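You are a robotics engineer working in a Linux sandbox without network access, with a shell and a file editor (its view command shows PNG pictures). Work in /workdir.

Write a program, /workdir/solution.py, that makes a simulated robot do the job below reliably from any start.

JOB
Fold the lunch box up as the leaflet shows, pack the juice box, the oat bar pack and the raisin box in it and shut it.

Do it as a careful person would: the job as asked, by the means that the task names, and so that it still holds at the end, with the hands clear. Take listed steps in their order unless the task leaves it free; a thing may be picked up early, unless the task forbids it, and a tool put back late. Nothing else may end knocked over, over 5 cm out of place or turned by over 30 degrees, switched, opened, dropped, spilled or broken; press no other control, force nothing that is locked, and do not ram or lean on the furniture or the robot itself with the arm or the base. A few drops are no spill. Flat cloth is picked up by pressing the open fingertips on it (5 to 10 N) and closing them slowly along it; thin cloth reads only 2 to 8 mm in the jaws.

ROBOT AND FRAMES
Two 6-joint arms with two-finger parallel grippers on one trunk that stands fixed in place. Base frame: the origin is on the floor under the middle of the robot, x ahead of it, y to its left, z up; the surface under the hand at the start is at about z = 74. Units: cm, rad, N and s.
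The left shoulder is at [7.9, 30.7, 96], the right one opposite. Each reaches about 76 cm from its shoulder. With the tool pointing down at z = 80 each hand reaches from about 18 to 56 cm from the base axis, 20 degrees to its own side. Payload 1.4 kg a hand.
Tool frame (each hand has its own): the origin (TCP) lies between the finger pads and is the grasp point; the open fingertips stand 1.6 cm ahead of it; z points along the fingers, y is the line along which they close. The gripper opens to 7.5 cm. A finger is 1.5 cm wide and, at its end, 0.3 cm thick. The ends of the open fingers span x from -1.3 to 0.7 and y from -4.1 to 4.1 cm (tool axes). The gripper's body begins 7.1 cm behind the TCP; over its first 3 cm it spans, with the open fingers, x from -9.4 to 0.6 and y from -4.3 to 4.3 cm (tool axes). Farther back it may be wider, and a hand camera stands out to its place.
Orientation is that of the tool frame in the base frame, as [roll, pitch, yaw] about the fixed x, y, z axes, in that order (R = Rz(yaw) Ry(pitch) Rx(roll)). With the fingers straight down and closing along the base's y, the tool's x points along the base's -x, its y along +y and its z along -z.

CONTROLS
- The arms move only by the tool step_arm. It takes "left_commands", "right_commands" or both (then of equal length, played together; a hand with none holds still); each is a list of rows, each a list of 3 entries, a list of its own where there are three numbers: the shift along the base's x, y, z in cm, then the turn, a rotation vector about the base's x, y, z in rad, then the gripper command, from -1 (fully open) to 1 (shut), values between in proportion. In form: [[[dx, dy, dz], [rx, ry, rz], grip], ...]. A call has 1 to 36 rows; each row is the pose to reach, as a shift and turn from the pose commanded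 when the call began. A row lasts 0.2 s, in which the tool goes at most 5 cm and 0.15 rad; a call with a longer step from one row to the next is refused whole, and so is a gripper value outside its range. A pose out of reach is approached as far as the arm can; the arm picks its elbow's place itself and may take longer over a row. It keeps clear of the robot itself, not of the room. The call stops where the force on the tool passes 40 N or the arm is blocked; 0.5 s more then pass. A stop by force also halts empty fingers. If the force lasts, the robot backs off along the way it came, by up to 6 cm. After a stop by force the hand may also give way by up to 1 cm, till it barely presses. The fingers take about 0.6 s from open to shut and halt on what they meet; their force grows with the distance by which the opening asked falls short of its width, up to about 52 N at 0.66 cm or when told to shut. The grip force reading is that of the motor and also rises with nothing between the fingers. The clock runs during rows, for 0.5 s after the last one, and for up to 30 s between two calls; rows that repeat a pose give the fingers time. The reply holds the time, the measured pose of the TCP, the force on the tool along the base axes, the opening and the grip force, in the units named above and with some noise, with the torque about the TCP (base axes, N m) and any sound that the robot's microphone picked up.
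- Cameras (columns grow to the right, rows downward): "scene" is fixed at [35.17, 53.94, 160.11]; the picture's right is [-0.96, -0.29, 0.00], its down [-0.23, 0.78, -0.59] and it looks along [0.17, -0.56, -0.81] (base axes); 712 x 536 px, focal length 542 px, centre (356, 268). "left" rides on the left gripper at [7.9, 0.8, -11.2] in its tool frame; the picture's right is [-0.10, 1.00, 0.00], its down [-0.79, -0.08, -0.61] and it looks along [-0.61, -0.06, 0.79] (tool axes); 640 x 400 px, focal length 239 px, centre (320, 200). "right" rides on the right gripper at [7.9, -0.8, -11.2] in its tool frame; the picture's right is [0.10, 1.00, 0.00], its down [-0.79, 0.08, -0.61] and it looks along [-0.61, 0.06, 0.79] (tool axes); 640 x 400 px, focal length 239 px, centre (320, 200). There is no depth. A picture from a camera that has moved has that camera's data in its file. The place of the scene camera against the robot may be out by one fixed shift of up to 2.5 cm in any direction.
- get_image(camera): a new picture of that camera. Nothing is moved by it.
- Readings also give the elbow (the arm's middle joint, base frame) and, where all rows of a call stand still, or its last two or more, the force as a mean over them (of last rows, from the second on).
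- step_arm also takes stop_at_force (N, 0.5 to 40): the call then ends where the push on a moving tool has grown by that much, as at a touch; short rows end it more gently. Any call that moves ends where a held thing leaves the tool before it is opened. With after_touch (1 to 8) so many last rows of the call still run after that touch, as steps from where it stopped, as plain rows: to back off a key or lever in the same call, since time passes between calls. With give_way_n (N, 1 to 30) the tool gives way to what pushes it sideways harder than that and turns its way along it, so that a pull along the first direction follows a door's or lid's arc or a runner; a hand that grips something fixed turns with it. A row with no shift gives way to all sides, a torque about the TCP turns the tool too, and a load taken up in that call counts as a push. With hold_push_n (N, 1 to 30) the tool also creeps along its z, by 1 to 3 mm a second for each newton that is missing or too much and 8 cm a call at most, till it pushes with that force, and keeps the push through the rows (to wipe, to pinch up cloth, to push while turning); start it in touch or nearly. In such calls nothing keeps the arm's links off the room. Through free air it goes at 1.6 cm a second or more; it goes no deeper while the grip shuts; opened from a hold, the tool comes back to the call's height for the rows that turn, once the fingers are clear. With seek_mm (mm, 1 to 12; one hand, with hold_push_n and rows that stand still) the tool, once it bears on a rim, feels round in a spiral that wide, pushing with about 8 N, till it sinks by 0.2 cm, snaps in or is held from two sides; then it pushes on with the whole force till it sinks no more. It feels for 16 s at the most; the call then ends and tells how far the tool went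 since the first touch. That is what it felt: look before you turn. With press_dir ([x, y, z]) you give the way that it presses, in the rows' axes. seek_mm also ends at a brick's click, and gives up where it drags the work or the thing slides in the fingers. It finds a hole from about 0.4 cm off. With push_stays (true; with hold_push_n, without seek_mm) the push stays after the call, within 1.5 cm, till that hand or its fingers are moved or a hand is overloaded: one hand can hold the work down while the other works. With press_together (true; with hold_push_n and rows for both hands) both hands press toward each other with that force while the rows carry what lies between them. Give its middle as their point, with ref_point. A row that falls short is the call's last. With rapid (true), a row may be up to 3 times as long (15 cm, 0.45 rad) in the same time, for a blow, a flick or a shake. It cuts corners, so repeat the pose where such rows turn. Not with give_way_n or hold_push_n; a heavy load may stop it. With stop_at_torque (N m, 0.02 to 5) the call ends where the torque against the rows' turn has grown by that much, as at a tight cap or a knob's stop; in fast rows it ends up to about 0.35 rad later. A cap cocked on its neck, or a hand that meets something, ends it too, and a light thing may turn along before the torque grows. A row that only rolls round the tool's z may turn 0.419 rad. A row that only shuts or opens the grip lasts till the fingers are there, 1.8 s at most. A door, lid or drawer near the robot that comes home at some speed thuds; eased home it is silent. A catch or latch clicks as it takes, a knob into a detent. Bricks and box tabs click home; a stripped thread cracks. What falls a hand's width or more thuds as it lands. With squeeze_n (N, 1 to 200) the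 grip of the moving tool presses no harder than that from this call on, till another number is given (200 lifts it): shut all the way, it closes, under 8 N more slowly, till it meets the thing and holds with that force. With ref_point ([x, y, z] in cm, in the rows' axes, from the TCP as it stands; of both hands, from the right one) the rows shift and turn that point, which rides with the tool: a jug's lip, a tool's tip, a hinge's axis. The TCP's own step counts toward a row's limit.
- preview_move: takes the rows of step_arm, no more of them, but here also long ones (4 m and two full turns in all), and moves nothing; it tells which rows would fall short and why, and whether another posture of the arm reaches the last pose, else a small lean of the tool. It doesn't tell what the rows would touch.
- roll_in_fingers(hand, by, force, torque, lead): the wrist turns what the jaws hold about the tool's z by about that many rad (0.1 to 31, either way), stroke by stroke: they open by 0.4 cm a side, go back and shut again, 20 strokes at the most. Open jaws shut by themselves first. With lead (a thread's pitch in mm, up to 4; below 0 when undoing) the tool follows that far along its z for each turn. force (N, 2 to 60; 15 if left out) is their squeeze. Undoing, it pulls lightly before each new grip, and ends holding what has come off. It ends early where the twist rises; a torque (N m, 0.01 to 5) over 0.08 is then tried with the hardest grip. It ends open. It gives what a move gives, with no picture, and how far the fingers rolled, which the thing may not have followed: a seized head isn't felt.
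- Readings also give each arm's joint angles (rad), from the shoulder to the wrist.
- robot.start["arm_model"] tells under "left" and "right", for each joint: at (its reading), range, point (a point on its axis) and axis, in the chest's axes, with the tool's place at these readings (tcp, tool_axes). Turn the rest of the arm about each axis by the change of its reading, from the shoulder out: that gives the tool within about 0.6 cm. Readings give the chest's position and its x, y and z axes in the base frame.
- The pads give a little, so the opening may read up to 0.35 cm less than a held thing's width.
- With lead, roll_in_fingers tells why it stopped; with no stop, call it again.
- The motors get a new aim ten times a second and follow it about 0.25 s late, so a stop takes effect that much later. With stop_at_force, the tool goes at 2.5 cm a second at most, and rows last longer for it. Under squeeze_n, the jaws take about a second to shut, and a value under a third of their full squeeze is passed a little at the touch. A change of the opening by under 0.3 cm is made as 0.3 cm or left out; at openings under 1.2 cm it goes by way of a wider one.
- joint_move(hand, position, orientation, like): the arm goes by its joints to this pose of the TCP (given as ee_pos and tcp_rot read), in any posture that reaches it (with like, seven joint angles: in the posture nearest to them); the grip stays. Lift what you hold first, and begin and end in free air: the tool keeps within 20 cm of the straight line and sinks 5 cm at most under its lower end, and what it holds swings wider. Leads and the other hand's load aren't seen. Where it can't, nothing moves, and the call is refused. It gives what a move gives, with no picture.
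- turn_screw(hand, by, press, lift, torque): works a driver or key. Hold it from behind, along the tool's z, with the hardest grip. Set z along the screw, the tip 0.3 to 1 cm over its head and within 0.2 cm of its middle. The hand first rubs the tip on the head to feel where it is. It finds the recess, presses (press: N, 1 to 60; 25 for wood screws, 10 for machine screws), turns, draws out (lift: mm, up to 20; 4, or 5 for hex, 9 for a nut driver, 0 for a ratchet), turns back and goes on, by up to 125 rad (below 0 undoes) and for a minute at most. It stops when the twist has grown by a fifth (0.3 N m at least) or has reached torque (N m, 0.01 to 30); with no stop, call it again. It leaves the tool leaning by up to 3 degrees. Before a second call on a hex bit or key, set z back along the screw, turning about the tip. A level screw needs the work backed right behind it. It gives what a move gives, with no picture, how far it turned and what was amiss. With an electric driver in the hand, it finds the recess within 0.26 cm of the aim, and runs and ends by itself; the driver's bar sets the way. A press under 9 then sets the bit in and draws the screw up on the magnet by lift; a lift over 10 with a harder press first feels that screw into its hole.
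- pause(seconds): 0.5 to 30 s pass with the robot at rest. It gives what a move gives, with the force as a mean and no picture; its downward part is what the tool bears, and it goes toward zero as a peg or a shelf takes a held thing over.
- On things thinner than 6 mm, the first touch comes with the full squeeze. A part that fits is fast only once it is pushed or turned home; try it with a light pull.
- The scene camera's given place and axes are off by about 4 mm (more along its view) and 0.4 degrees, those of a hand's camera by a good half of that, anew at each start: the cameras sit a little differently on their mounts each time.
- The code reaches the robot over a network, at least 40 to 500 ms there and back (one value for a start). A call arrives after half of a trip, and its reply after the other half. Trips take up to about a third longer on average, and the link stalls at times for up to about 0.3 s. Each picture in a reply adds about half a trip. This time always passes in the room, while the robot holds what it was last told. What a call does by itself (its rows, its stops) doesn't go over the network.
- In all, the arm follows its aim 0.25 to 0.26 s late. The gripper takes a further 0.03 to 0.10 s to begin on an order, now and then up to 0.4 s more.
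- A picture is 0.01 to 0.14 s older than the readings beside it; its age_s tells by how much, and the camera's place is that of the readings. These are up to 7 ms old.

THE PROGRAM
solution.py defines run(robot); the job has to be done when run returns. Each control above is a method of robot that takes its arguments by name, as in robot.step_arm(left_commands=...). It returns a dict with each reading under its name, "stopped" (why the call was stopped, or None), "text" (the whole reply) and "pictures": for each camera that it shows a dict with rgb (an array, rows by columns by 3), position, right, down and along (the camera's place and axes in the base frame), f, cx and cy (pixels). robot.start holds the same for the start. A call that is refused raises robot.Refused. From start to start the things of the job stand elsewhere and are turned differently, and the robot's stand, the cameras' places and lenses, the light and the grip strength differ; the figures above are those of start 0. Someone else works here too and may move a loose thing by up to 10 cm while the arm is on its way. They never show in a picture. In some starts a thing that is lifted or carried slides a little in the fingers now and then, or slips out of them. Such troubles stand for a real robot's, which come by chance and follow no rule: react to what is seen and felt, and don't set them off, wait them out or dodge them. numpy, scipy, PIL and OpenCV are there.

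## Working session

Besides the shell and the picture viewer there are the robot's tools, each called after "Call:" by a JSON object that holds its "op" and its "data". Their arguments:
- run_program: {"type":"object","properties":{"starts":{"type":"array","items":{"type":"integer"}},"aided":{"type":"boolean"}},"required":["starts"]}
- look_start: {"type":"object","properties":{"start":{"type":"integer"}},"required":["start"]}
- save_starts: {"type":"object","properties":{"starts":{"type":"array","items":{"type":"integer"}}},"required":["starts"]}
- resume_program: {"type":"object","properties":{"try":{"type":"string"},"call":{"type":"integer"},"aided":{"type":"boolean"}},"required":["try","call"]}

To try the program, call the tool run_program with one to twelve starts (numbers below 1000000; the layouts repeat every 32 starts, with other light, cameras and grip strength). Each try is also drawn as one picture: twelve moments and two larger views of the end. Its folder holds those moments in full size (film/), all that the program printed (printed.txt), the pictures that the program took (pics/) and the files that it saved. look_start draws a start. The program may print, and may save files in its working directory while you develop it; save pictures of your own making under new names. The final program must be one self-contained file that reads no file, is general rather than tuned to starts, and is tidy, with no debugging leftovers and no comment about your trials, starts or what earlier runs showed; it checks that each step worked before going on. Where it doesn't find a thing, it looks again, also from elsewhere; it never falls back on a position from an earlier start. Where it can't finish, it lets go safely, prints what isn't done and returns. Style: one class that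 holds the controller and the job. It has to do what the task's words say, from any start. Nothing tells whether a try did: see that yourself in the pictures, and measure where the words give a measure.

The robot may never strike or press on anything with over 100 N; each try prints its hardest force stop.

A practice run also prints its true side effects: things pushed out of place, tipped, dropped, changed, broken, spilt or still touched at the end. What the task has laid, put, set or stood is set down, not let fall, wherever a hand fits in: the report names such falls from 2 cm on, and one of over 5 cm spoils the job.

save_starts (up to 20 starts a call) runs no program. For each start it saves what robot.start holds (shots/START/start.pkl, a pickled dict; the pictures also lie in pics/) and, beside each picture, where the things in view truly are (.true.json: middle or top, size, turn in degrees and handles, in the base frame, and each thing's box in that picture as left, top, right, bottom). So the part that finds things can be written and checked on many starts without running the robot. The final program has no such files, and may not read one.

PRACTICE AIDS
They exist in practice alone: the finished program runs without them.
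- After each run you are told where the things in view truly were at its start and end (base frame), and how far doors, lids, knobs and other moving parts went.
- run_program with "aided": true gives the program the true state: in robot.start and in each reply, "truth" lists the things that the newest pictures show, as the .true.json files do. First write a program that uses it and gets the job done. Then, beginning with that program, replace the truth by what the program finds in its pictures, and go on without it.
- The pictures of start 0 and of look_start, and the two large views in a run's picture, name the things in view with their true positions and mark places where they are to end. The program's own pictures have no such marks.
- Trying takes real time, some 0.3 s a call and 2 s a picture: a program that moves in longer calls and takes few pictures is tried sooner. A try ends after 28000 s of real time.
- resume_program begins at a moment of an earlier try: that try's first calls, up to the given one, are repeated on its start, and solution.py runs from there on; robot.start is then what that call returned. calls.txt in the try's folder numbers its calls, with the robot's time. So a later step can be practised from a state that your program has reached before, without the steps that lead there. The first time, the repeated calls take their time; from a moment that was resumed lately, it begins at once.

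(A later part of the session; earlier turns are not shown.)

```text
truly, at the start (base frame, cm): lunch box middle [33.9, 14.6, 74.1], turned 175.0 degrees; juice box middle [40.8, -33.8, 75.5], turned -166.0 degrees; lunch box inside top [33.8, 14.5, 74.2], turned 175.0 degrees; oat bar pack middle [27.1, -24.2, 74.9], turned -127.0 degrees; raisin box middle [24.5, -35.6, 75.0], turned 88.0 degrees; lunch box right lid wing middle [21.7, -4.1, 74.1], turned to 0.0 degrees (shut 90.0, open 0.0); lunch box lid middle [32.3, -4.6, 74.1], turned to 0.0 degrees (shut 90.0, open 0.0); lunch box back wall middle [33.1, 4.8, 74.1], turned to -0.0 degrees (shut 90.0, open 0.0); lunch box right back ear middle [21.5, 6.1, 74.1], turned to 0.0 degrees (shut 90.0, open 0.0); lunch box lid flap middle [31.6, -13.6, 74.1], turned to -0.0 degrees (shut 90.0, open 0.0); lunch box left lid wing middle [42.8, -5.8, 74.1], turned to 0.0 degrees (shut 90.0, open 0.0); lunch box right side middle [22.2, 15.5, 74.1], turned to -0.0 degrees (shut 90.0, open 0.0); lunch box left back ear middle [44.7, 4.3, 74.1], turned to 0.0 degrees (shut 90.0, open 0.0); lunch box left side middle [45.5, 13.6, 74.1], turned to -0.0 degrees (shut 90.0, open 0.0); lunch box right front ear middle [23.0, 24.9, 74.1], turned to -0.0 degrees (shut 90.0, open 0.0); lunch box front wall middle [34.6, 24.4, 74.1], turned to -0.0 degrees (shut 90.0, open 0.0)
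truly, at the end (base frame, cm): lunch box wall top middle [39.8, -6.6, 80.3], turned to 87.9 degrees (shut 90.0, open 0.0); lunch box front wall middle [39.8, -6.8, 77.2], turned to 89.6 degrees (shut 90.0, open 0.0); lunch box back wall middle [39.8, 6.7, 77.2], turned to 88.1 degrees (shut 90.0, open 0.0); lunch box inner wall middle [39.8, -6.3, 77.3], turned to 91.5 degrees (shut 90.0, open 0.0); lunch box lid flap middle [39.8, -6.0, 77.4], turned to 87.1 degrees (shut 90.0, open 0.0)
truly, parts that move: lunch box right lid wing turns from 90 (shut) to 0 (open) degrees: 0 at the start, 0 to 163.8 on the way, 90.5 at the end; lunch box lid turns from 90 (shut) to 0 (open) degrees: 0 at the start, -13 to 92.9 on the way, 92.9 at the end; lunch box back wall turns from 90 (shut) to 0 (open) degrees: -0 at the start, -1.9 to 90.4 on the way, 88.1 at the end; lunch box right back ear turns from 90 (shut) to 0 (open) degrees: 0 at the start, -20.6 to 163.4 on the way, 90 at the end; lunch box lid flap turns from 90 (shut) to 0 (open) degrees: -0 at the start, -0 to 123.9 on the way, 87.1 at the end; lunch box left lid wing turns from 90 (shut) to 0 (open) degrees: 0 at the start, 0 to 165.9 on the way, 90.4 at the end; lunch box right side turns from 90 (shut) to 0 (open) degrees: -0 at the start, -0 to 146.8 on the way, 89.5 at the end; lunch box left back ear turns from 90 (shut) to 0 (open) degrees: 0 at the start, -43.9 to 164.4 on the way, 90.1 at the end
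Trouble with the far side: left hand out of reach, approached as far as the arm can: row 19 (row 19: the arm would meet the robot's body; short by 0.4 cm and 0.0 rad)
Trouble with an ear: the box was lost from sight
The lunch box is folded, packed and shut.

start 1046: the program ran to its end; ended at 1147 s after 370 calls; force stops 1, the hardest at 40 N; side effects: none; picture: runs/105_start1046/film.png
truly, at the start (base frame, cm): lunch box middle [38.9, 14.1, 74.1], turned 13.0 degrees; juice box middle [52.2, -18.5, 75.5], turned -35.0 degrees; lunch box inside top [38.9, 14.2, 74.2], turned 13.0 degrees; oat bar pack middle [36.4, -24.3, 74.9], turned -127.0 degrees; raisin box middle [22.9, -16.9, 75.0], turned 37.0 degrees; lunch box left side middle [27.5, 11.4, 74.1], turned to -0.0 degrees (shut 90.0, open 0.0); lunch box left back ear middle [25.4, 20.6, 74.1], turned to 0.0 degrees (shut 90.0, open 0.0); lunch box left front ear middle [29.6, 2.3, 74.1], turned to -0.0 degrees (shut 90.0, open 0.0); lunch box back wall middle [36.7, 23.6, 74.1], turned to -0.0 degrees (shut 90.0, open 0.0); lunch box front wall middle [41.1, 4.5, 74.1], turned to -0.0 degrees (shut 90.0, open 0.0); lunch box wall top middle [41.9, 1.2, 74.1], turned to -0.0 degrees (shut 90.0, open 0.0); lunch box left lid wing middle [24.2, 30.8, 74.1], turned to 0.0 degrees (shut 90.0, open 0.0); lunch box inner wall middle [42.6, -2.0, 74.1], turned to -0.0 degrees (shut 90.0, open 0.0); lunch box right side middle [50.3, 16.7, 74.1], turned to -0.0 degrees (shut 90.0, open 0.0); lunch box lid middle [34.6, 32.8, 74.1], turned to 0.0 degrees (shut 90.0, open 0.0); lunch box right back ear middle [48.2, 25.8, 74.1], turned to 0.0 degrees (shut 90.0, open 0.0)
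truly, at the end (base frame, cm): lunch box middle [37.6, 8.3, 74.1], turned -4.0 degrees; juice box middle [36.6, -29.6, 75.5], turned 90.0 degrees; lunch box inside top [37.6, 8.5, 74.2], turned -4.0 degrees; oat bar pack middle [29.8, -29.8, 74.9], turned -90.0 degrees; raisin box middle [44.7, -29.9, 75.0], turned 90.0 degrees; lunch box left lid wing middle [28.5, 28.7, 74.1], turned to 0.1 degrees (shut 90.0, open 0.0); lunch box lid flap middle [39.7, 36.6, 74.1], turned to 0.0 degrees (shut 90.0, open 0.0); lunch box lid middle [39.0, 27.6, 74.1], turned to 0.0 degrees (shut 90.0, open 0.0); lunch box left back ear middle [26.9, 18.6, 75.4], turned to 0.1 degrees (shut 90.0, open 0.0); lunch box back wall middle [38.3, 18.1, 74.1], turned to -0.0 degrees (shut 90.0, open 0.0); lunch box right lid wing middle [49.6, 27.2, 74.1], turned to 0.1 degrees (shut 90.0, open 0.0); lunch box left side middle [26.2, 9.2, 75.4], turned to 24.6 degrees (shut 90.0, open 0.0); lunch box right back ear middle [47.1, 14.2, 78.3], turned to 88.1 degrees (shut 90.0, open 0.0); lunch box inner wall middle [37.4, 4.7, 83.3], turned to 2.5 degrees (shut 90.0, open 0.0); lunch box wall top middle [37.2, 3.1, 80.4], turned to 13.4 degrees (shut 90.0, open 0.0); lunch box front wall middle [37.2, 2.3, 77.1], turned to 102.8 degrees (shut 90.0, open 0.0)
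truly, parts that move: lunch box left side turns from 90 (shut) to 0 (open) degrees: -0 at the start, -0 to 56.9 on the way, 24.6 at the end; lunch box left back ear turns from 90 (shut) to 0 (open) degrees: 0 at the start, 0 to 0.4 on the way, 0.1 at the end; lunch box left front ear turns from 90 (shut) to 0 (open) degrees: -0 at the start, -0.1 to 1.2 on the way, 0.5 at the end; lunch box back wall turns from 90 (shut) to 0 (open) degrees: -0 at the start, -2.1 to 0.2 on the way, -0 at the end; lunch box front wall turns from 90 (shut) to 0 (open) degrees: -0 at the start, -0.6 to 170.1 on the way, 102.8 at the end; lunch box wall top turns from 90 (shut) to 0 (open) degrees: -0 at the start, -0.5 to 33.6 on the way, 13.4 at the end; lunch box left lid wing turns from 90 (shut) to 0 (open) degrees: 0 at the start, 0 to 0.1 on the way, 0.1 at the end; lunch box inner wall turns from 90 (shut) to 0 (open) degrees: -0 at the start, -11.6 to 45.1 on the way, 2.5 at the end
Trouble with the front wall: the inner wall's tabs did not click
Trouble with the front wall: the box was lost from sight
Trouble with the front wall: the box was lost from sight
Trouble with the front wall: the box was lost from sight
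Trouble with the front wall: the inner wall's tabs did not click
Not done: the front wall, the far wing, the near wing, the flap, the back wall, packing the juice box, packing the oat bar pack, packing the raisin box, shutting the lid

start 1052: the program ran to its end; ended at 1337 s after 406 calls; force stops 0; side effects: none; picture: runs/105_start1052/film.png
truly, at the start (base frame, cm): lunch box middle [41.7, 1.2, 74.1], turned 22.0 degrees; juice box middle [38.1, -18.2, 75.6], turned 116.0 degrees; lunch box inside top [41.7, 1.3, 74.2], turned 22.0 degrees; oat bar pack middle [26.0, -17.0, 74.9], turned -35.0 degrees; raisin box middle [53.1, -23.9, 75.0], turned 116.0 degrees; lunch box left back ear middle [27.4, 5.5, 74.1], turned to -0.0 degrees (shut 90.0, open 0.0); lunch box left side middle [30.9, -3.2, 74.1], turned to 0.0 degrees (shut 90.0, open 0.0); lunch box left front ear middle [34.4, -11.9, 74.1], turned to -0.0 degrees (shut 90.0, open 0.0); lunch box left lid wing middle [24.5, 15.4, 74.1], turned to 0.0 degrees (shut 90.0, open 0.0); lunch box back wall middle [38.0, 10.3, 74.1], turned to 0.0 degrees (shut 90.0, open 0.0); lunch box inner wall middle [47.9, -14.1, 74.1], turned to -0.0 degrees (shut 90.0, open 0.0); lunch box wall top middle [46.7, -11.0, 74.1], turned to -0.0 degrees (shut 90.0, open 0.0); lunch box lid middle [34.5, 19.0, 74.1], turned to -0.0 degrees (shut 90.0, open 0.0); lunch box front wall middle [45.4, -7.9, 74.1], turned to 0.0 degrees (shut 90.0, open 0.0); lunch box lid flap middle [31.1, 27.4, 74.1], turned to -0.0 degrees (shut 90.0, open 0.0); lunch box right back ear middle [49.0, 14.3, 74.1], turned to 0.0 degrees (shut 90.0, open 0.0)
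truly, at the end (base frame, cm): lunch box wall top middle [39.3, -7.0, 80.3], turned to 86.1 degrees (shut 90.0, open 0.0); lunch box front wall middle [39.3, -7.2, 77.2], turned to 89.6 degrees (shut 90.0, open 0.0); lunch box inner wall middle [39.3, -6.7, 77.3], turned to 93.2 degrees (shut 90.0, open 0.0); lunch box lid flap middle [39.3, -6.3, 77.4], turned to 87.3 degrees (shut 90.0, open 0.0); lunch box back wall middle [39.0, 6.4, 77.2], turned to 88.2 degrees (shut 90.0, open 0.0)
truly, parts that move: lunch box left back ear turns from 90 (shut) to 0 (open) degrees: -0 at the start, -29.4 to 165.2 on the way, 90.4 at the end; lunch box left side turns from 90 (shut) to 0 (open) degrees: 0 at the start, 0 to 150.8 on the way, 89.5 at the end; lunch box left front ear turns from 90 (shut) to 0 (open) degrees: -0 at the start, -29.5 to 156.7 on the way, 89.6 at the end; lunch box left lid wing turns from 90 (shut) to 0 (open) degrees: 0 at the start, 0 to 165.7 on the way, 90.6 at the end; lunch box back wall turns from 90 (shut) to 0 (open) degrees: 0 at the start, -1 to 90.4 on the way, 88.2 at the end; lunch box inner wall turns from 90 (shut) to 0 (open) degrees: -0 at the start, -0 to 109.6 on the way, 93.2 at the end; lunch box wall top turns from 90 (shut) to 0 (open) degrees: -0 at the start, -0.5 to 90.3 on the way, 86.1 at the end; lunch box lid turns from 90 (shut) to 0 (open) degrees: -0 at the start, -11.1 to 92.7 on the way, 92.7 at the end
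The lunch box is folded, packed and shut.

start 1054: the program ran to its end; ended at 1155 s after 383 calls; force stops 0; side effects: none; picture: runs/105_start1054/film.png
truly, at the start (base frame, cm): lunch box middle [33.7, 10.5, 74.1], turned 7.0 degrees; juice box middle [57.3, -16.0, 75.5], turned 112.0 degrees; lunch box inside top [33.7, 10.6, 74.2], turned 7.0 degrees; oat bar pack middle [36.5, -17.1, 74.9], turned -93.0 degrees; raisin box middle [48.0, -19.6, 75.0], turned 1.0 degrees; lunch box left side middle [22.1, 9.0, 74.1], turned to -0.0 degrees (shut 90.0, open 0.0); lunch box left front ear middle [23.3, -0.3, 74.1], turned to -0.0 degrees (shut 90.0, open 0.0); lunch box front wall middle [34.9, 0.7, 74.1], turned to -0.0 degrees (shut 90.0, open 0.0); lunch box wall top middle [35.3, -2.6, 74.1], turned to -0.0 degrees (shut 90.0, open 0.0); lunch box inner wall middle [35.7, -5.8, 74.1], turned to -0.0 degrees (shut 90.0, open 0.0); lunch box left back ear middle [20.9, 18.4, 74.1], turned to 0.0 degrees (shut 90.0, open 0.0); lunch box back wall middle [32.4, 20.2, 74.1], turned to -0.0 degrees (shut 90.0, open 0.0); lunch box right side middle [45.3, 12.0, 74.1], turned to -0.0 degrees (shut 90.0, open 0.0); lunch box right front ear middle [46.4, 2.6, 74.1], turned to -0.0 degrees (shut 90.0, open 0.0); lunch box right back ear middle [44.1, 21.3, 74.1], turned to 0.0 degrees (shut 90.0, open 0.0); lunch box left lid wing middle [20.7, 28.6, 74.1], turned to 0.0 degrees (shut 90.0, open 0.0)
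truly, at the end (base frame, cm): lunch box middle [39.8, 25.5, 74.1], turned 0.0 degrees; juice box middle [43.7, -29.4, 75.5], turned 89.0 degrees; lunch box inside top [39.8, 25.6, 74.2], turned 0.0 degrees; oat bar pack middle [36.9, -29.0, 74.9], turned -90.0 degrees; raisin box middle [30.0, -28.8, 75.0], turned 90.0 degrees; lunch box left lid wing middle [29.4, 45.2, 74.1], turned to 0.6 degrees (shut 90.0, open 0.0); lunch box left back ear middle [28.2, 35.0, 74.5], turned to -0.0 degrees (shut 90.0, open 0.0); lunch box lid middle [39.9, 44.7, 74.1], turned to 0.0 degrees (shut 90.0, open 0.0); lunch box back wall middle [39.9, 35.3, 74.1], turned to -0.0 degrees (shut 90.0, open 0.0); lunch box left side middle [28.1, 25.6, 74.5], turned to 6.8 degrees (shut 90.0, open 0.0); lunch box lid flap middle [40.0, 53.8, 74.1], turned to -0.0 degrees (shut 90.0, open 0.0); lunch box right back ear middle [46.5, 31.9, 77.9], turned to 90.3 degrees (shut 90.0, open 0.0); lunch box right lid wing middle [50.5, 45.0, 74.1], turned to 1.2 degrees (shut 90.0, open 0.0); lunch box left front ear middle [28.1, 16.1, 74.5], turned to 0.6 degrees (shut 90.0, open 0.0); lunch box right side middle [49.3, 25.4, 77.1], turned to 72.7 degrees (shut 90.0, open 0.0); lunch box right front ear middle [46.5, 18.8, 77.9], turned to 87.2 degrees (shut 90.0, open 0.0)
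truly, parts that move: lunch box left side turns from 90 (shut) to 0 (open) degrees: -0 at the start, -0 to 7.3 on the way, 6.8 at the end; lunch box left front ear turns from 90 (shut) to 0 (open) degrees: -0 at the start, -0 to 1.2 on the way, 0.6 at the end; lunch box front wall turns from 90 (shut) to 0 (open) degrees: -0 at the start, -3.5 to 119.6 on the way, 13.9 at the end; lunch box wall top turns from 90 (shut) to 0 (open) degrees: -0 at the start, -0.2 to 40.1 on the way, 19.4 at the end; lunch box inner wall turns from 90 (shut) to 0 (open) degrees: -0 at the start, -0 to 72.4 on the way, 39.4 at the end; lunch box left back ear turns from 90 (shut) to 0 (open) degrees: 0 at the start, 0 to 0.6 on the way, -0 at the end; lunch box back wall turns from 90 (shut) to 0 (open) degrees: -0 at the start, -0.7 to 0.5 on the way, -0 at the end; lunch box right side turns from 90 (shut) to 0 (open) degrees: -0 at the start, -0 to 147.2 on the way, 72.7 at the end
Trouble with putting the juice box aside: it slipped out of the fingers
Trouble with an ear: the box was lost from sight
Trouble with the front wall: the inner wall's tabs did not click
Trouble with the front wall: the inner wall's tabs did not click
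Trouble with the front wall: the card cannot be slid from where it lies
Trouble with the front wall: the card cannot be slid from where it lies
Trouble with the front wall: the card cannot be slid from where it lies
Not done: the front wall, the far wing, the near wing, the flap, the back wall, packing the juice box, packing the oat bar pack, packing the raisin box, shutting the lid

start 1055: the program ran to its end; ended at 1284 s after 414 calls; force stops 0; side effects: none; picture: runs/105_start1055/film.png
truly, at the start (base frame, cm): lunch box middle [33.2, 7.4, 74.1], turned -21.0 degrees; juice box middle [51.4, -16.4, 75.5], turned 134.0 degrees; lunch box inside top [33.2, 7.6, 74.2], turned -21.0 degrees; oat bar pack middle [39.4, -22.4, 74.9], turned 44.0 degrees; raisin box middle [28.0, -22.0, 75.0], turned -77.0 degrees; lunch box left side middle [22.2, 11.6, 74.1], turned to -0.0 degrees (shut 90.0, open 0.0); lunch box left front ear middle [18.9, 2.8, 74.1], turned to -0.0 degrees (shut 90.0, open 0.0); lunch box front wall middle [29.7, -1.7, 74.1], turned to -0.0 degrees (shut 90.0, open 0.0); lunch box wall top middle [28.5, -4.9, 74.1], turned to -0.0 degrees (shut 90.0, open 0.0); lunch box inner wall middle [27.3, -7.9, 74.1], turned to -0.0 degrees (shut 90.0, open 0.0); lunch box left back ear middle [25.6, 20.4, 74.1], turned to 0.0 degrees (shut 90.0, open 0.0); lunch box back wall middle [36.7, 16.6, 74.1], turned to -0.0 degrees (shut 90.0, open 0.0); lunch box right front ear middle [40.8, -5.5, 74.1], turned to -0.0 degrees (shut 90.0, open 0.0); lunch box right side middle [44.1, 3.3, 74.1], turned to -0.0 degrees (shut 90.0, open 0.0); lunch box right back ear middle [47.4, 12.1, 74.1], turned to 0.0 degrees (shut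 90.0, open 0.0); lunch box left lid wing middle [30.3, 29.5, 74.1], turned to 0.0 degrees (shut 90.0, open 0.0)
truly, at the end (base frame, cm): lunch box wall top middle [39.1, -6.5, 80.3], turned to 87.8 degrees (shut 90.0, open 0.0); lunch box front wall middle [39.1, -6.8, 77.2], turned to 89.6 degrees (shut 90.0, open 0.0); lunch box inner wall middle [39.1, -6.3, 77.3], turned to 91.5 degrees (shut 90.0, open 0.0); lunch box lid flap middle [39.1, -5.9, 77.3], turned to 87.0 degrees (shut 90.0, open 0.0); lunch box back wall middle [38.9, 6.8, 77.2], turned to 88.2 degrees (shut 90.0, open 0.0)
truly, parts that move: lunch box left side turns from 90 (shut) to 0 (open) degrees: -0 at the start, -0 to 149.4 on the way, 89.6 at the end; lunch box left front ear turns from 90 (shut) to 0 (open) degrees: -0 at the start, -27.7 to 156.9 on the way, 89.6 at the end; lunch box front wall turns from 90 (shut) to 0 (open) degrees: -0 at the start, -1.6 to 90.4 on the way, 89.6 at the end; lunch box wall top turns from 90 (shut) to 0 (open) degrees: -0 at the start, -0.3 to 99 on the way, 87.8 at the end; lunch box inner wall turns from 90 (shut) to 0 (open) degrees: -0 at the start, -0 to 106 on the way, 91.5 at the end; lunch box left back ear turns from 90 (shut) to 0 (open) degrees: 0 at the start, -27.7 to 165.7 on the way, 90.8 at the end; lunch box back wall turns from 90 (shut) to 0 (open) degrees: -0 at the start, -1.4 to 90.4 on the way, 88.2 at the end; lunch box right front ear turns from 90 (shut) to 0 (open) degrees: -0 at the start, -22.4 to 157.7 on the way, 89.6 at the end
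The lunch box is folded, packed and shut.
```

View /workdir/runs/105_start1046/film.png

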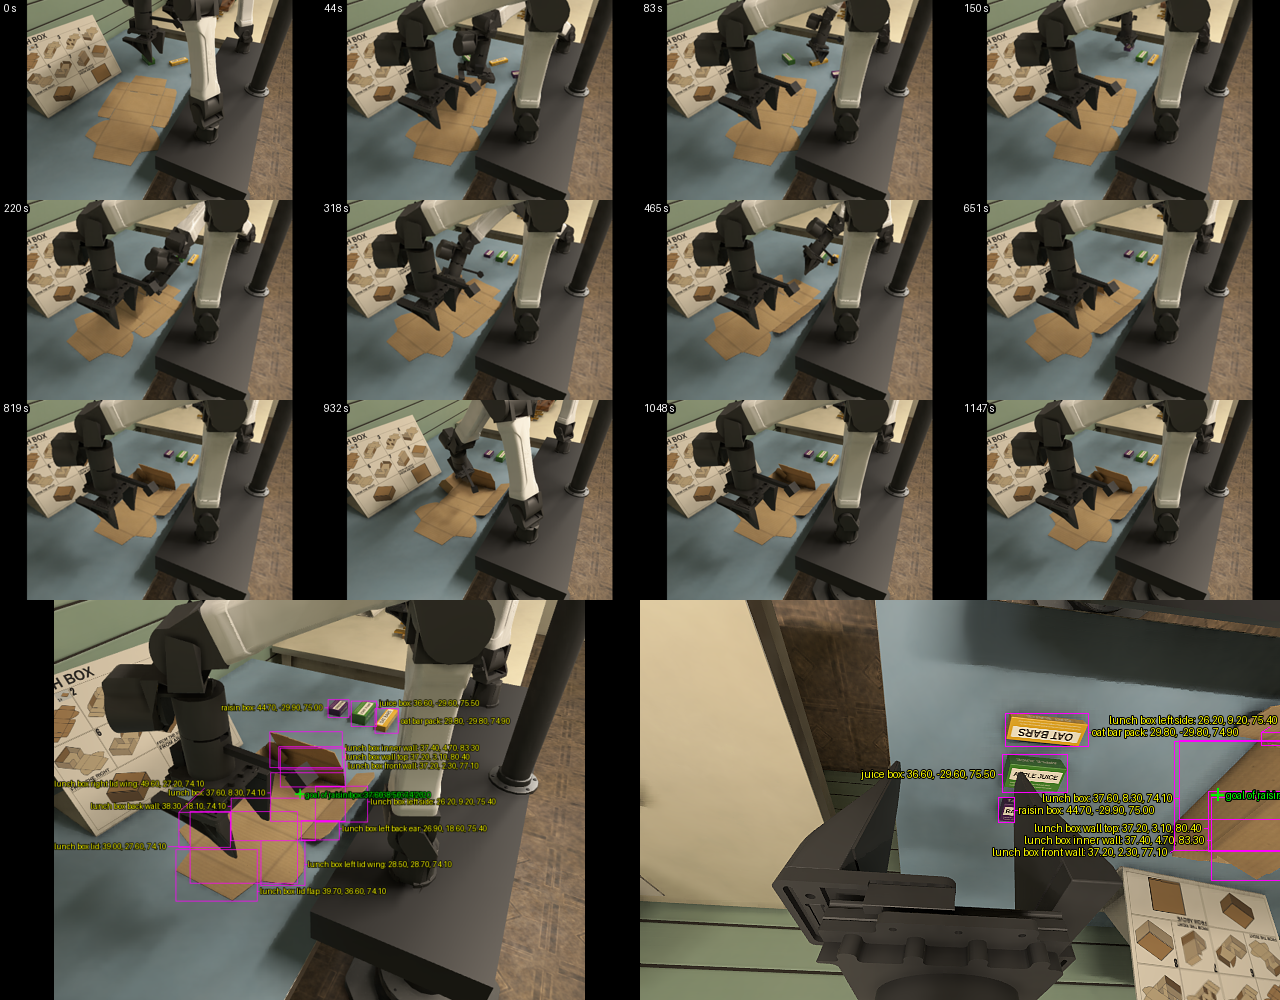

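```bash
cd /workdir && sed -n 420,900p solution.py
```

```text
def grow(mask, size):
    return cv2.dilate(mask.astype(np.uint8), np.ones((size, size))) > 0


def tints(rgb, sigma):
    """Warmth (red against blue), greenness and lightness, all as logarithms."""
    red, green, blue = np.log(blur(rgb, sigma) + 10).transpose(2, 0, 1)
    return red - blue, green - (red + blue) / 2, (red + green + blue) / 3


def white_balance(rgb):
    """The gains that give the table, the bluest large thing in a picture, a standard colour."""
    warmth, greenness, light = tints(rgb, 3)
    lit = light > np.log(60)
    table = lit & (warmth < np.percentile(warmth[lit], 3) + 0.08)
    warm, green = TABLE_WARMTH - np.median(warmth[table]), TABLE_GREENNESS - np.median(greenness[table])
    return np.exp([warm / 2, green, -warm / 2]).astype(np.float32)


def search_box(view, angles, xs, ys, yaws):
    """The pose, out of a grid, at which the most free edges have card inside and table outside."""
    warmth = tints(view.rgb, 1.5)[0]
    card = np.clip((warmth - 0.25) / 0.15, 0, 1) - np.clip((0.02 - warmth) / 0.1, 0, 1)
    free = np.flatnonzero(SAMPLES[:, 1] == 0)[::3]
    planes = panel_frames(angles)[0][SAMPLE_PANEL[free]][:, :, :2]
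    points, inward = folded_samples(angles)[0][free], (planes @ SAMPLES[free, 6:8, None])[..., 0]
    places = np.array([(x, y, TABLE) for x in xs for y in ys])
    scores = []
    for yaw in yaws:
        turned = turn(2, np.radians(yaw)).T
        inside, outside = (
            read_at(card, project(view, places[:, None] + (points + d * inward) @ turned)) for d in (1.5, -1.5)
        )
        scores.append((inside - outside + np.minimum(inside, 0)).mean(1) / 2)
    k, i = np.unravel_index(np.argmax(scores), np.shape(scores))
    return np.append(places[i, :2], yaws[k])


def edge_maps(rgb):
    """Edge direction (as a doubled angle), edge strength, how far to trust it, and where the grippers are not."""
    warmth, _, light = tints(rgb, 0.7)
    tensor = 0
    for channel in (light, 0.6 * warmth):
        gx, gy = cv2.Scharr(channel, -1, 1, 0) / 32, cv2.Scharr(channel, -1, 0, 1) / 32
        tensor = tensor + np.dstack([gx * gx - gy * gy, 2 * gx * gy])
    tensor = blur(tensor, 1.0)
    energy = np.linalg.norm(tensor, axis=2) + 1e-12
    gripper = (light < np.log(85)) & (np.abs(blur(warmth, 1.5) - 0.05) < 0.16)
    clear = ~grow(~grow(~gripper, 5), 9)
    trust = energy / (energy + 0.025**2) * clear * grow(blur(warmth, 1.0) > 0.27, 7)
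    return tensor / energy[..., None], np.sqrt(energy), trust.astype(np.float32), clear.astype(np.float32)


# The fitted unknowns with their information matrix, the share of the edge points that
# were found in the picture, and by how many those found on free edges outnumber the missing.
Fit = namedtuple("Fit", "change information match support")
NO_FIT = Fit(None, None, 0.0, -np.inf)


def fit_box(view, angles, cov, hands):
    """Fit the folded outline to a picture taken from `view` (box frame); the spheres `hands` hide parts of it.

    The unknowns, with the prior `cov`, are the camera's turn and shift and the change of each crease.
    """
    direction, strength, trust, clear = edge_maps(view.rgb)
    rng, prior = np.random.default_rng(0), np.linalg.inv(cov)

    def edges(x):
        moved = view._replace(eye=view.eye + x[3:6], axes=matrix_of(x[:3]) @ view.axes)
        points, along = folded_samples(angles + x[6:])
        pixels = project(moved, points)
        return pixels, project(moved, points + 0.3 * along) - pixels, points

    def linearise(x):
        pixels, along, points = edges(x)
        length = np.linalg.norm(along, axis=1)
        keep = in_sight(angles + x[6:], points, view.eye + x[3:6]) & ~behind(hands, points, view.eye) & (length > 0.25)
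        keep &= ((pixels > 2) & (pixels < np.array(trust.shape[::-1]) - 3)).all(1)
        normal = (along[keep] / length[keep, None])[:, ::-1] * [1, -1]
        slope = jacobian(lambda y: (edges(y)[0][keep] * normal).sum(1), x, 1e-3)
        doubled = np.c_[normal[:, 0] ** 2 - normal[:, 1] ** 2, 2 * normal[:, 0] * normal[:, 1]]
        return pixels[keep], normal, doubled[:, None], slope, keep

    x, spread = np.zeros(len(cov)), cov
    for sigma in (7, 5, 4, 3, 2):  # coarse: sample the unknowns on ever sharper edge maps
        pixels, normal, doubled, slope, keep = linearise(x)
        if len(pixels) < 20:
            return NO_FIT
        across = pixels[:, None] + np.arange(-60, 61)[:, None] * normal[:, None]
        profile = (read_at(blur(direction * trust[..., None], sigma) * sigma / 2, across) * doubled).sum(2)
        mean = np.zeros(len(x))
        for _ in range(3):
            tries = mean + rng.standard_normal((1500, len(x))) @ np.linalg.cholesky(spread).T
            score = profile[np.arange(len(pixels)), np.clip(np.rint(tries @ slope.T).astype(int) + 60, 0, 120)].sum(1)
            best = tries[np.argsort(((x + tries) @ prior * (x + tries)).sum(1) - score)[:100]]
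            mean, spread = best[:30].mean(0), 0.8 * np.cov(best.T) + 0.25 * spread
        x = x + mean
    offsets = np.arange(-8, 8.1, 0.5)
    for reach in (5, 4, 3, 2.5, 2, 2):  # fine: robust least squares on the nearest edges
        pixels, normal, doubled, slope, keep = linearise(x)
        if len(pixels) < 20:
            return NO_FIT
        across = pixels[:, None] + offsets[:, None] * normal[:, None]
        edge, aligned = read_at(strength, across), np.clip((read_at(direction, across) * doubled).sum(2), 0, 1)
        peak = (edge >= np.roll(edge, 1, 1)) & (edge > np.roll(edge, -1, 1)) & (np.abs(offsets) < 8)
        score = read_at(trust, across) * aligned**3 * peak * np.exp(-0.5 * (offsets / reach) ** 2)
        rows, k = np.arange(len(pixels)), score.argmax(1)
        before, at, after = edge[rows, k - 1], edge[rows, k], edge[rows, k + 1]
        miss = offsets[k] + 0.25 * np.clip((before - after) / np.minimum(before - 2 * at + after, -1e-9), -1, 1)
        step = np.zeros(len(x))
        for _ in range(4):
            weight = score[rows, k] / (1 + (2.5 * (miss - slope @ step) / reach) ** 2) / 2.5**2
            information = slope.T @ (slope * weight[:, None])
            step = np.linalg.solve(information + prior, slope.T @ (weight * miss) - prior @ x)
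        x = x + step
    matched = (score[rows, k] > 0.3) & (np.abs(miss - slope @ step) < 1.6)
    free = SAMPLES[keep, 1] == 0
    missing = ~matched & free & (read_at(clear, pixels[None])[0] > 0.5)
    if x @ prior @ x > 45:
        return NO_FIT
    share = matched.sum() / max((matched | missing).sum(), 50)
    return Fit(x, information, share, (matched & free).sum() - missing.sum())


def on_plane(view, pixels, height):
    """Where the rays through `pixels` meet a level plane; far off for those that don't."""
    rays = np.c_[(pixels - view.centre) / view.focal, np.ones(len(pixels))] @ view.axes.T
    return view.eye + rays * (height - view.eye[2]) / np.minimum(rays[:, 2:], -0.05)


# A pack's place (x, y, the bearing along which to grip it and the height of its middle),
# and by how many cm its outline misses that of its colour in the picture.
Sighting = namedtuple("Sighting", "place miss")
CLEAR_VIEW = 0.6
TILTS = ((0, 88), (40, 0), (-40, 0), (0, 40), (0, -40), (80, 0), (-80, 0))
DIRECTIONS = np.array([heading(angle)[:2] for angle in range(0, 360, 10)]).T


def pack_outline(view, pack):
    """Roughly where a pack is, the cm to a pixel there and how far its pixels reach in each direction; or None."""
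    warmth, greenness, light = tints(view.rgb, 0.9)
    coloured = grow(~grow(~pack.coloured(warmth, greenness, light), 2), 2)
    pixels = np.argwhere(coloured)[:, ::-1]
    points = on_plane(view, pixels, TABLE + pack.size[2] / 2)
    near = (np.abs(points[:, :2] - (50, -5)) < (36, 52)).all(1)
    pixels, points = pixels[near], points[near]
    if len(pixels) < 25:
        return None
    some = points[:: 1 + len(points) // 300]
    middle = some[(cdist(some, some) < pack.size[0] / 2).sum(1).argmax()]
    mine = np.linalg.norm(points - middle, axis=1) < pack.size[0] / 2 + 5
    middle, pixels = points[mine].mean(0), pixels[mine]
    scale, reach = (middle - view.eye) @ view.axes[:, 2] / view.focal, (pixels @ DIRECTIONS).max(0) + 0.5
    not_table = coloured | (warmth > 0.12) | (np.abs(greenness - TABLE_GREENNESS) > 0.16)
    patches = cv2.connectedComponents(np.uint8(not_table))[1]
    with_label = (np.argwhere(np.isin(patches, patches[pixels[:, 1], pixels[:, 0]]))[:, ::-1] @ DIRECTIONS).max(0) + 0.5
    alone = scale * (with_label - reach).max() < 2.2  # nothing but table round it
    return middle, scale, with_label if alone else reach


def fit_pack(view, pack, prop=None):
    """The sighting of a pack that lies flat, or None.

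    Given the place of a `prop`, the pack may also lean on that or rest on another face.
    """
    outline = pack_outline(view, pack)
    if not outline:
        return None
    middle, scale, reach = outline

    def miss(x):
        return scale * ((project(view, block(pack, x[:3], tilt=x[3:])) @ DIRECTIONS).max(0) - reach)

    def sighting(yaw, tilt):
        scales = [1, 1] + [15] * (1 + len(tilt))
        fit = least_squares(miss, [*middle[:2], yaw, *tilt], x_scale=scales, ftol=1e-4, max_nfev=30)
        axes = pack_axes(*fit.x[2:])
        rests = np.abs(axes[2]).max() > 0.97 or np.linalg.norm(fit.x[:2] - prop[:2]) < 18
        across = min(axes.T[1:], key=lambda axis: abs(axis[2]))
        height = block(pack, fit.x[:3], tilt=fit.x[3:])[:, 2].mean() - TABLE
        place = np.array([*fit.x[:2], wrap(bearing(across) - 90), height])
        return Sighting(place, np.sqrt(np.mean(fit.fun**2)) + 0.15 * len(tilt) if rests else np.inf)

    whole = (reach[::9] < (view.rgb.shape[1] - 2, view.rgb.shape[0] - 2, -1, -1)).all()
    tilts = TILTS if whole and prop is not None else ()
    return min((sighting(yaw, tilt) for yaw in (1, 46, 91, 136) for tilt in ((), *tilts)), key=lambda seen: seen.miss)


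MAP_X, MAP_Y = np.arange(5.0, 90), np.arange(-60.0, 70)
MAP = np.dstack([*np.meshgrid(MAP_X, MAP_Y, indexing="ij"), np.full((len(MAP_X), len(MAP_Y)), TABLE)])


def bare_table(view):
    """Which cells of the map show the table's colour in a picture."""
    warmth, greenness, _ = tints(view.rgb, 1.5)
    blue = (warmth < TABLE_WARMTH + 0.09) & (np.abs(greenness - TABLE_GREENNESS) < 0.08)
    return (read_at(np.float32(~grow(~blue, 3)), project(view, MAP)) > 0.5) & ((MAP - view.eye) @ view.axes[:, 2] > 5)


# ---------------------------------------------------------------- the filter's state

SPREADS = []


def add_state(*spreads):
    SPREADS.extend(spreads)
    return np.arange(len(SPREADS) - len(spreads), len(SPREADS))


BOX = add_state(2.0, 2.0, 4.0)  # x, y and the turn in degrees
CREASES = add_state(*[0.3] * len(PANELS))  # degrees
OFFSETS = {h: add_state(*np.radians([0.5, 0.7, 0.7, 3.5, 1.5, 2.5])) for h in HANDS}  # true joints less their readings
SHIFT = {h: add_state(0.4, 0.3, 0.6) for h in HANDS}
LOCAL = {h: add_state(0.007, 0.007, 0.007, 0.15, 0.15, 0.15) for h in HANDS}  # what holds only near one posture
MOUNT = {h: add_state(0.004, 0.004, 0.004, 0.2, 0.2, 0.2) for h in HANDS}  # a camera's turn and shift
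MOUNT["scene"] = add_state(0.006, 0.006, 0.006, 1.2, 1.2, 1.2)
SPREADS = np.array(SPREADS)

TRIES = 5


class Failed(Exception):
    """A step could not be done."""


class GaveUp(Exception):
    """A step failed again and again."""


class LunchBoxJob:
    carrying = None
    sounds = ""
    trunk_margin = 0.0
    retries = 0

    def __init__(self, robot):
        self.robot = robot
        self.reading = robot.start
        self.troubles = Failed, robot.Refused, ValueError
        self.state, self.cov = np.zeros(len(SPREADS)), np.diag(SPREADS**2)
        self.aim, self.sent, self.joints, self.lag, self.camera_in_tool, self.pictured_at = {}, {}, {}, {}, {}, {}
        self.bare, self.packs, self.laid_in, self.holds_tried = np.zeros(MAP.shape[:2], bool), {}, set(), []
        self.gains = {camera: white_balance(picture["rgb"]) for camera, picture in robot.start["pictures"].items()}
        for hand in HANDS:
            self.take_over(hand, OPEN)
            place, axes = self.sent[hand]
            view = self.view_of(robot.start["pictures"][hand])
            self.camera_in_tool[hand] = (view.eye - place) @ axes, axes.T @ view.axes
            self.pictured_at[hand] = self.joints[hand]

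    # ------------------------------------------------------------ moving

    def true_pose(self, hand, joints, state):
        place, axes = forward(hand, joints + state[OFFSETS[hand]])
        return place + self.hand_shift(hand, state), matrix_of(state[LOCAL[hand][:3]]) @ axes

    @staticmethod
    def hand_shift(hand, state):
        """A wrist offset barely moves the TCP with the arm straight ahead, hence the term in x."""
        return state[SHIFT[hand]] + state[LOCAL[hand][3:]] + (27 * state[OFFSETS[hand][3]], 0, -0.45)

    def joints_for(self, hand, aim):
        place = tcp_of(aim) - self.hand_shift(hand, self.state)
        joints, spare = inverse(hand, place, matrix_of(-self.state[LOCAL[hand][:3]]) @ aim.axes)
        return joints - self.state[OFFSETS[hand]], spare

    def can_reach(self, hand, aim):
        joints, spare = self.joints_for(hand, aim)
        in_range = (joints > JOINT_LOW + 0.04).all() and (joints < JOINT_HIGH - 0.04).all()
        if spare < 1.0 or not in_range:
            return False
        postures = joints, joints + give(hand, joints, aim)
        return all(trunk_room(hand, *forward(hand, q)) > self.trunk_margin for q in postures)

    def read_pose(self, hand):
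        axes = Rotation.from_euler("xyz", self.reading[hand + "_tcp_rot"]).as_matrix()
        return np.array(self.reading[hand + "_ee_pos"]), axes

    def where(self, hand, offset=0.0):
        """Where the tip truly is, and the tool's axes."""
        place, axes = self.true_pose(hand, inverse(hand, *self.read_pose(hand))[0], self.state)
        return fingertip(place, axes, offset), axes

    def take_over(self, hand, opening):
        """Go on from where the hand has come to rest."""
        self.sent[hand] = self.read_pose(hand)
        self.joints[hand], self.lag[hand] = inverse(hand, *self.sent[hand])[0], np.zeros(6)
        self.aim[hand] = Aim(*self.where(hand), opening)

    def check_command(self, hand):
        """A stop may leave the robot's command off the one reckoned here; in free air the readings show by how much."""
        if np.linalg.norm(self.where(hand, self.aim[hand].offset)[0] - self.aim[hand].tip) > 0.4:
            self.sent[hand] = forward(hand, inverse(hand, *self.read_pose(hand))[0] + self.lag[hand])

    def between(self, hand, start, end, count):
        """Aims on the straight line to `end`; the tool turns as the joints would turn it."""
        a, b = (inverse(hand, tcp_of(aim), aim.axes)[0] for aim in (start, end))
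        aims = []
        for part in np.arange(1, count) / count:
            mixed = Aim(*(p + (q - p) * part for p, q in zip(start, end)))
            aims.append(mixed._replace(axes=forward(hand, a + (b - a) * part)[1]))
        return aims + [end]

    def rows_needed(self, hand, start, end, speed):
        axes = [start.axes] + [aim.axes for aim in self.between(hand, start, end, 4)]
        swing = 4 * max(np.linalg.norm(rotvec_of(b @ a.T)) for a, b in zip(axes, axes[1:]))
        needs = (
            np.linalg.norm(tcp_of(end) - tcp_of(start)) / speed,
            swing / 0.12,
            abs(end.opening - start.opening) / 2.5,
            np.linalg.norm(end.push - start.push) / (3 * min(speed, 2)),
        )
        return max(1, int(np.ceil(max(needs))))

    def command_for(self, hand, aim):
        """The pose to send: past the aim by the joints' friction, and by their give under the wanted push."""
        joints = self.joints_for(hand, aim)[0]
        self.lag[hand] = np.clip(self.lag[hand] + joints - self.joints[hand], -FRICTION_LAG, FRICTION_LAG)
        self.joints[hand] = joints
        return forward(hand, np.clip(joints + give(hand, joints, aim) + self.lag[hand], JOINT_LOW, JOINT_HIGH))

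    def claimed(self, hand, aims):
        """The spheres of an arm at these aims: where it truly is, and where it is told to be."""
        true, told = [], []
        for aim in aims:
            joints = self.joints_for(hand, aim)[0]
            place, axes = forward(hand, joints + give(hand, joints, aim))
            true.append(spheres(hand, aim))
            told.append(spheres(hand, Aim(fingertip(place, axes), axes, aim.opening)))
        return np.vstack(true), np.vstack(told)

    def move(self, paths, speed=3.5, rest=0, **options):
        """Take each hand through its list of aims, the hands in step, at `speed` cm a row."""
        aims = {hand: [self.aim[hand]] for hand in paths}
        for k in range(max(map(len, paths.values()))):
            ends = {hand: self.eased(hand, path[min(k, len(path) - 1)]) for hand, path in paths.items()}
            count = max(self.rows_needed(hand, aims[hand][-1], end, speed) for hand, end in ends.items())
            for hand, end in ends.items():
                aims[hand] += self.between(hand, aims[hand][-1], end, count)
        rows = [dict(zip(aims, row)) for row in zip(*aims.values())][1:]
        stretched = any(self.joints_for(hand, aim)[1] < 4 and not aim.push.any() for hand, aim in rows[-1].items())
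        if len(rows) > 8 and stretched:
            rest += SETTLING_ROWS
        with_rest = rows + rows[-1:] * rest
        rows = [{hand: (*self.command_for(hand, aim), aim) for hand, aim in row.items()} for row in with_rest]
        while rows:
            rows = self.short_steps(rows)
            rows = rows[self.send(rows[:36], options) :]

    def short_steps(self, rows):
        """The rows of poses, with more put in where a step is longer than the robot allows or lands on the table."""
        result, last = [], {hand: (*self.sent[hand], self.aim[hand]) for hand in HANDS}
        for row in rows:
            steps = {h: (row[h][0] - last[h][0], rotvec_of(row[h][1] @ last[h][1].T)) for h in row}
            needs = [max(np.linalg.norm(shift) / 4.9, np.linalg.norm(spin) / 0.148) for shift, spin in steps.values()]
            needs += [
                (last[h][2].tip[2] - aim.tip[2]) / LANDING_STEP
                for h, (*_, aim) in row.items()
                if aim.tip[2] < TABLE + 1.6
            ]
            count = int(max(needs)) + 1
            for part in np.arange(1, count + 1) / count:
                poses = {
                    h: (last[h][0] + part * shift, matrix_of(part * spin) @ last[h][1], row[h][2])
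                    for h, (shift, spin) in steps.items()
                }
                result.append(poses)
            last = row
        return result

    def send(self, rows, options):
        """Play the rows and tell how many were done. Card that springs out of the fingers is no reason to stop."""
        calls = {}
        for hand in rows[0]:
            origin, origin_axes = self.sent[hand]
            calls[hand + "_commands"] = [
                [(place - origin).tolist(), rotvec_of(axes @ origin_axes.T).tolist(), float(1 - 2 * aim.opening / OPEN)]
                for place, axes, aim in (row[hand] for row in rows)
            ]
        self.reading = self.robot.step_arm(**calls, **options)
        self.sounds += self.reading.get("heard", "")
        stopped = self.reading["stopped"]
        trouble = stopped or next((f"{key}: {self.reading[key]}" for key in self.reading if "out of reach" in key), "")
        self.trunk_margin += 0.8 * ("robot's body" in self.reading["text"])
        row = re.search(r"row (\d+)", stopped or "")
        done = min(len(rows), int(row.group(1))) if row else len(rows)
        for hand, (place, axes, aim) in rows[done - 1].items():
            self.sent[hand], self.aim[hand] = (place, axes), aim
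        idle = {hand: [aim] for hand, aim in self.aim.items() if hand not in rows[0] and aim.push.any()}
        for hand in HANDS if stopped else rows[0] if trouble else ():
            self.take_over(hand, self.aim[hand].opening)
        if stopped and idle:  # a stop also ends the other hand's push
            self.move(idle, speed=2)
        if "left the tool" in trouble and self.carrying:
            self.carrying = None
            raise Failed("it slipped out of the fingers")
        if trouble and "left the tool" not in trouble:
            raise Failed(trouble)
        return done

    def wait(self, seconds):
        for part in np.diff(np.r_[np.arange(0, seconds, 30), seconds]):
            self.reading = self.robot.pause(seconds=float(max(part, 0.5)))

    def route(self, hand, end, height):
        """The aims that take a hand up to `height` above the table, across and down to `end`."""
        start = self.aim[hand]._replace(push=NO_PUSH)
        over = [
            aim._replace(tip=np.append(aim.tip[:2], max(aim.tip[2], TABLE + height)), push=NO_PUSH)
            for aim in (start, end)
        ]
        return [start, *over, end]

    # ------------------------------------------------------------ the box's frame

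    @property
    def angles(self):
        return self.state[CREASES]

    def at(self, u, v, w=0.0):
        x, y, yaw = self.state[BOX]
        return turn(2, np.radians(yaw)) @ (u, v, w) + (x, y, TABLE)

    def in_box_frame(self, point):
        return (point - self.at(0, 0)) @ turn(2, np.radians(self.state[BOX[2]]))

    def outline(self):
        return folded_samples(self.angles)[0] @ turn(2, np.radians(self.state[BOX[2]])).T + self.at(0, 0)

    def balls(self, hand, aim):
        balls = spheres(hand, aim)
        return np.c_[self.in_box_frame(balls[:, :3]), balls[:, 3]]

    def pose(self, hand, spot, facing, towards=0.0, lean=0.0, opening=0.0, push=NO_PUSH):
        """An aim given in the box's frame."""
        yaw = self.state[BOX[2]]
        axes = tool_axes(facing + yaw, towards + yaw, lean)
        return self.within_reach(hand, Aim(self.at(*spot), axes, opening, turn(2, np.radians(yaw)) @ push))

    def within_reach(self, hand, aim):
        """The aim, with the fingers leaning as far as the arm needs to get there: outward, or off the trunk."""
        for lean, towards in product(range(0, 70, 2), (bearing(aim.tip - shoulder(hand)), 180)):
            leant = aim._replace(axes=leaning(towards, lean) @ aim.axes)
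            if self.can_reach(hand, leant):
                return leant
        raise Failed(f"the {hand} hand cannot reach {aim.tip.round(1)}")

    def eased(self, hand, aim):
        """The aim, leaning outward if the arm would otherwise be stretched straight."""
        with suppress(Failed):
            if self.joints_for(hand, aim)[1] < 0.6:
                return self.within_reach(hand, aim)
        return aim

    def travel(self, hand, end, height=9, **options):
        """Bring a hand to `end` by the way that keeps clearest of the other arm and the card."""
        other, routes = self.balls(OTHER[hand], self.aim[OTHER[hand]]), []
        for rise, aside in product((0, -4, 4, 9), (0, 8)):
            start, up, over, _ = self.route(hand, end, height + rise)
            routes.append([start, up, over._replace(tip=over.tip + (0, aside * SIGN[hand], 0)), end])

        def room(route):
            aims = [aim for a, b in zip(route[1:], route[2:]) for aim in self.between(hand, a, b, 8)]
            if not all(self.can_reach(hand, aim) for aim in aims):
                return -np.inf
            balls = np.vstack([self.balls(hand, aim) for aim in aims])
            return min(gap_between(balls, other), gap_to_card(balls, self.angles) + 2.5, 3.5)

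        self.move({hand: max(routes, key=room)}, **options)

    # ------------------------------------------------------------ looking

    @staticmethod
    def view_of(picture):
        axes = np.array([picture["right"], picture["down"], picture["along"]], float).T
        u, _, vt = np.linalg.svd(axes)
        centre = np.array([picture["cx"], picture["cy"]]) - 0.5
        return View(picture["rgb"], np.array(picture["position"], float), u @ vt, picture["f"], centre)

    def picture(self, camera):
        """A new picture, with its camera where the readings put it."""
```

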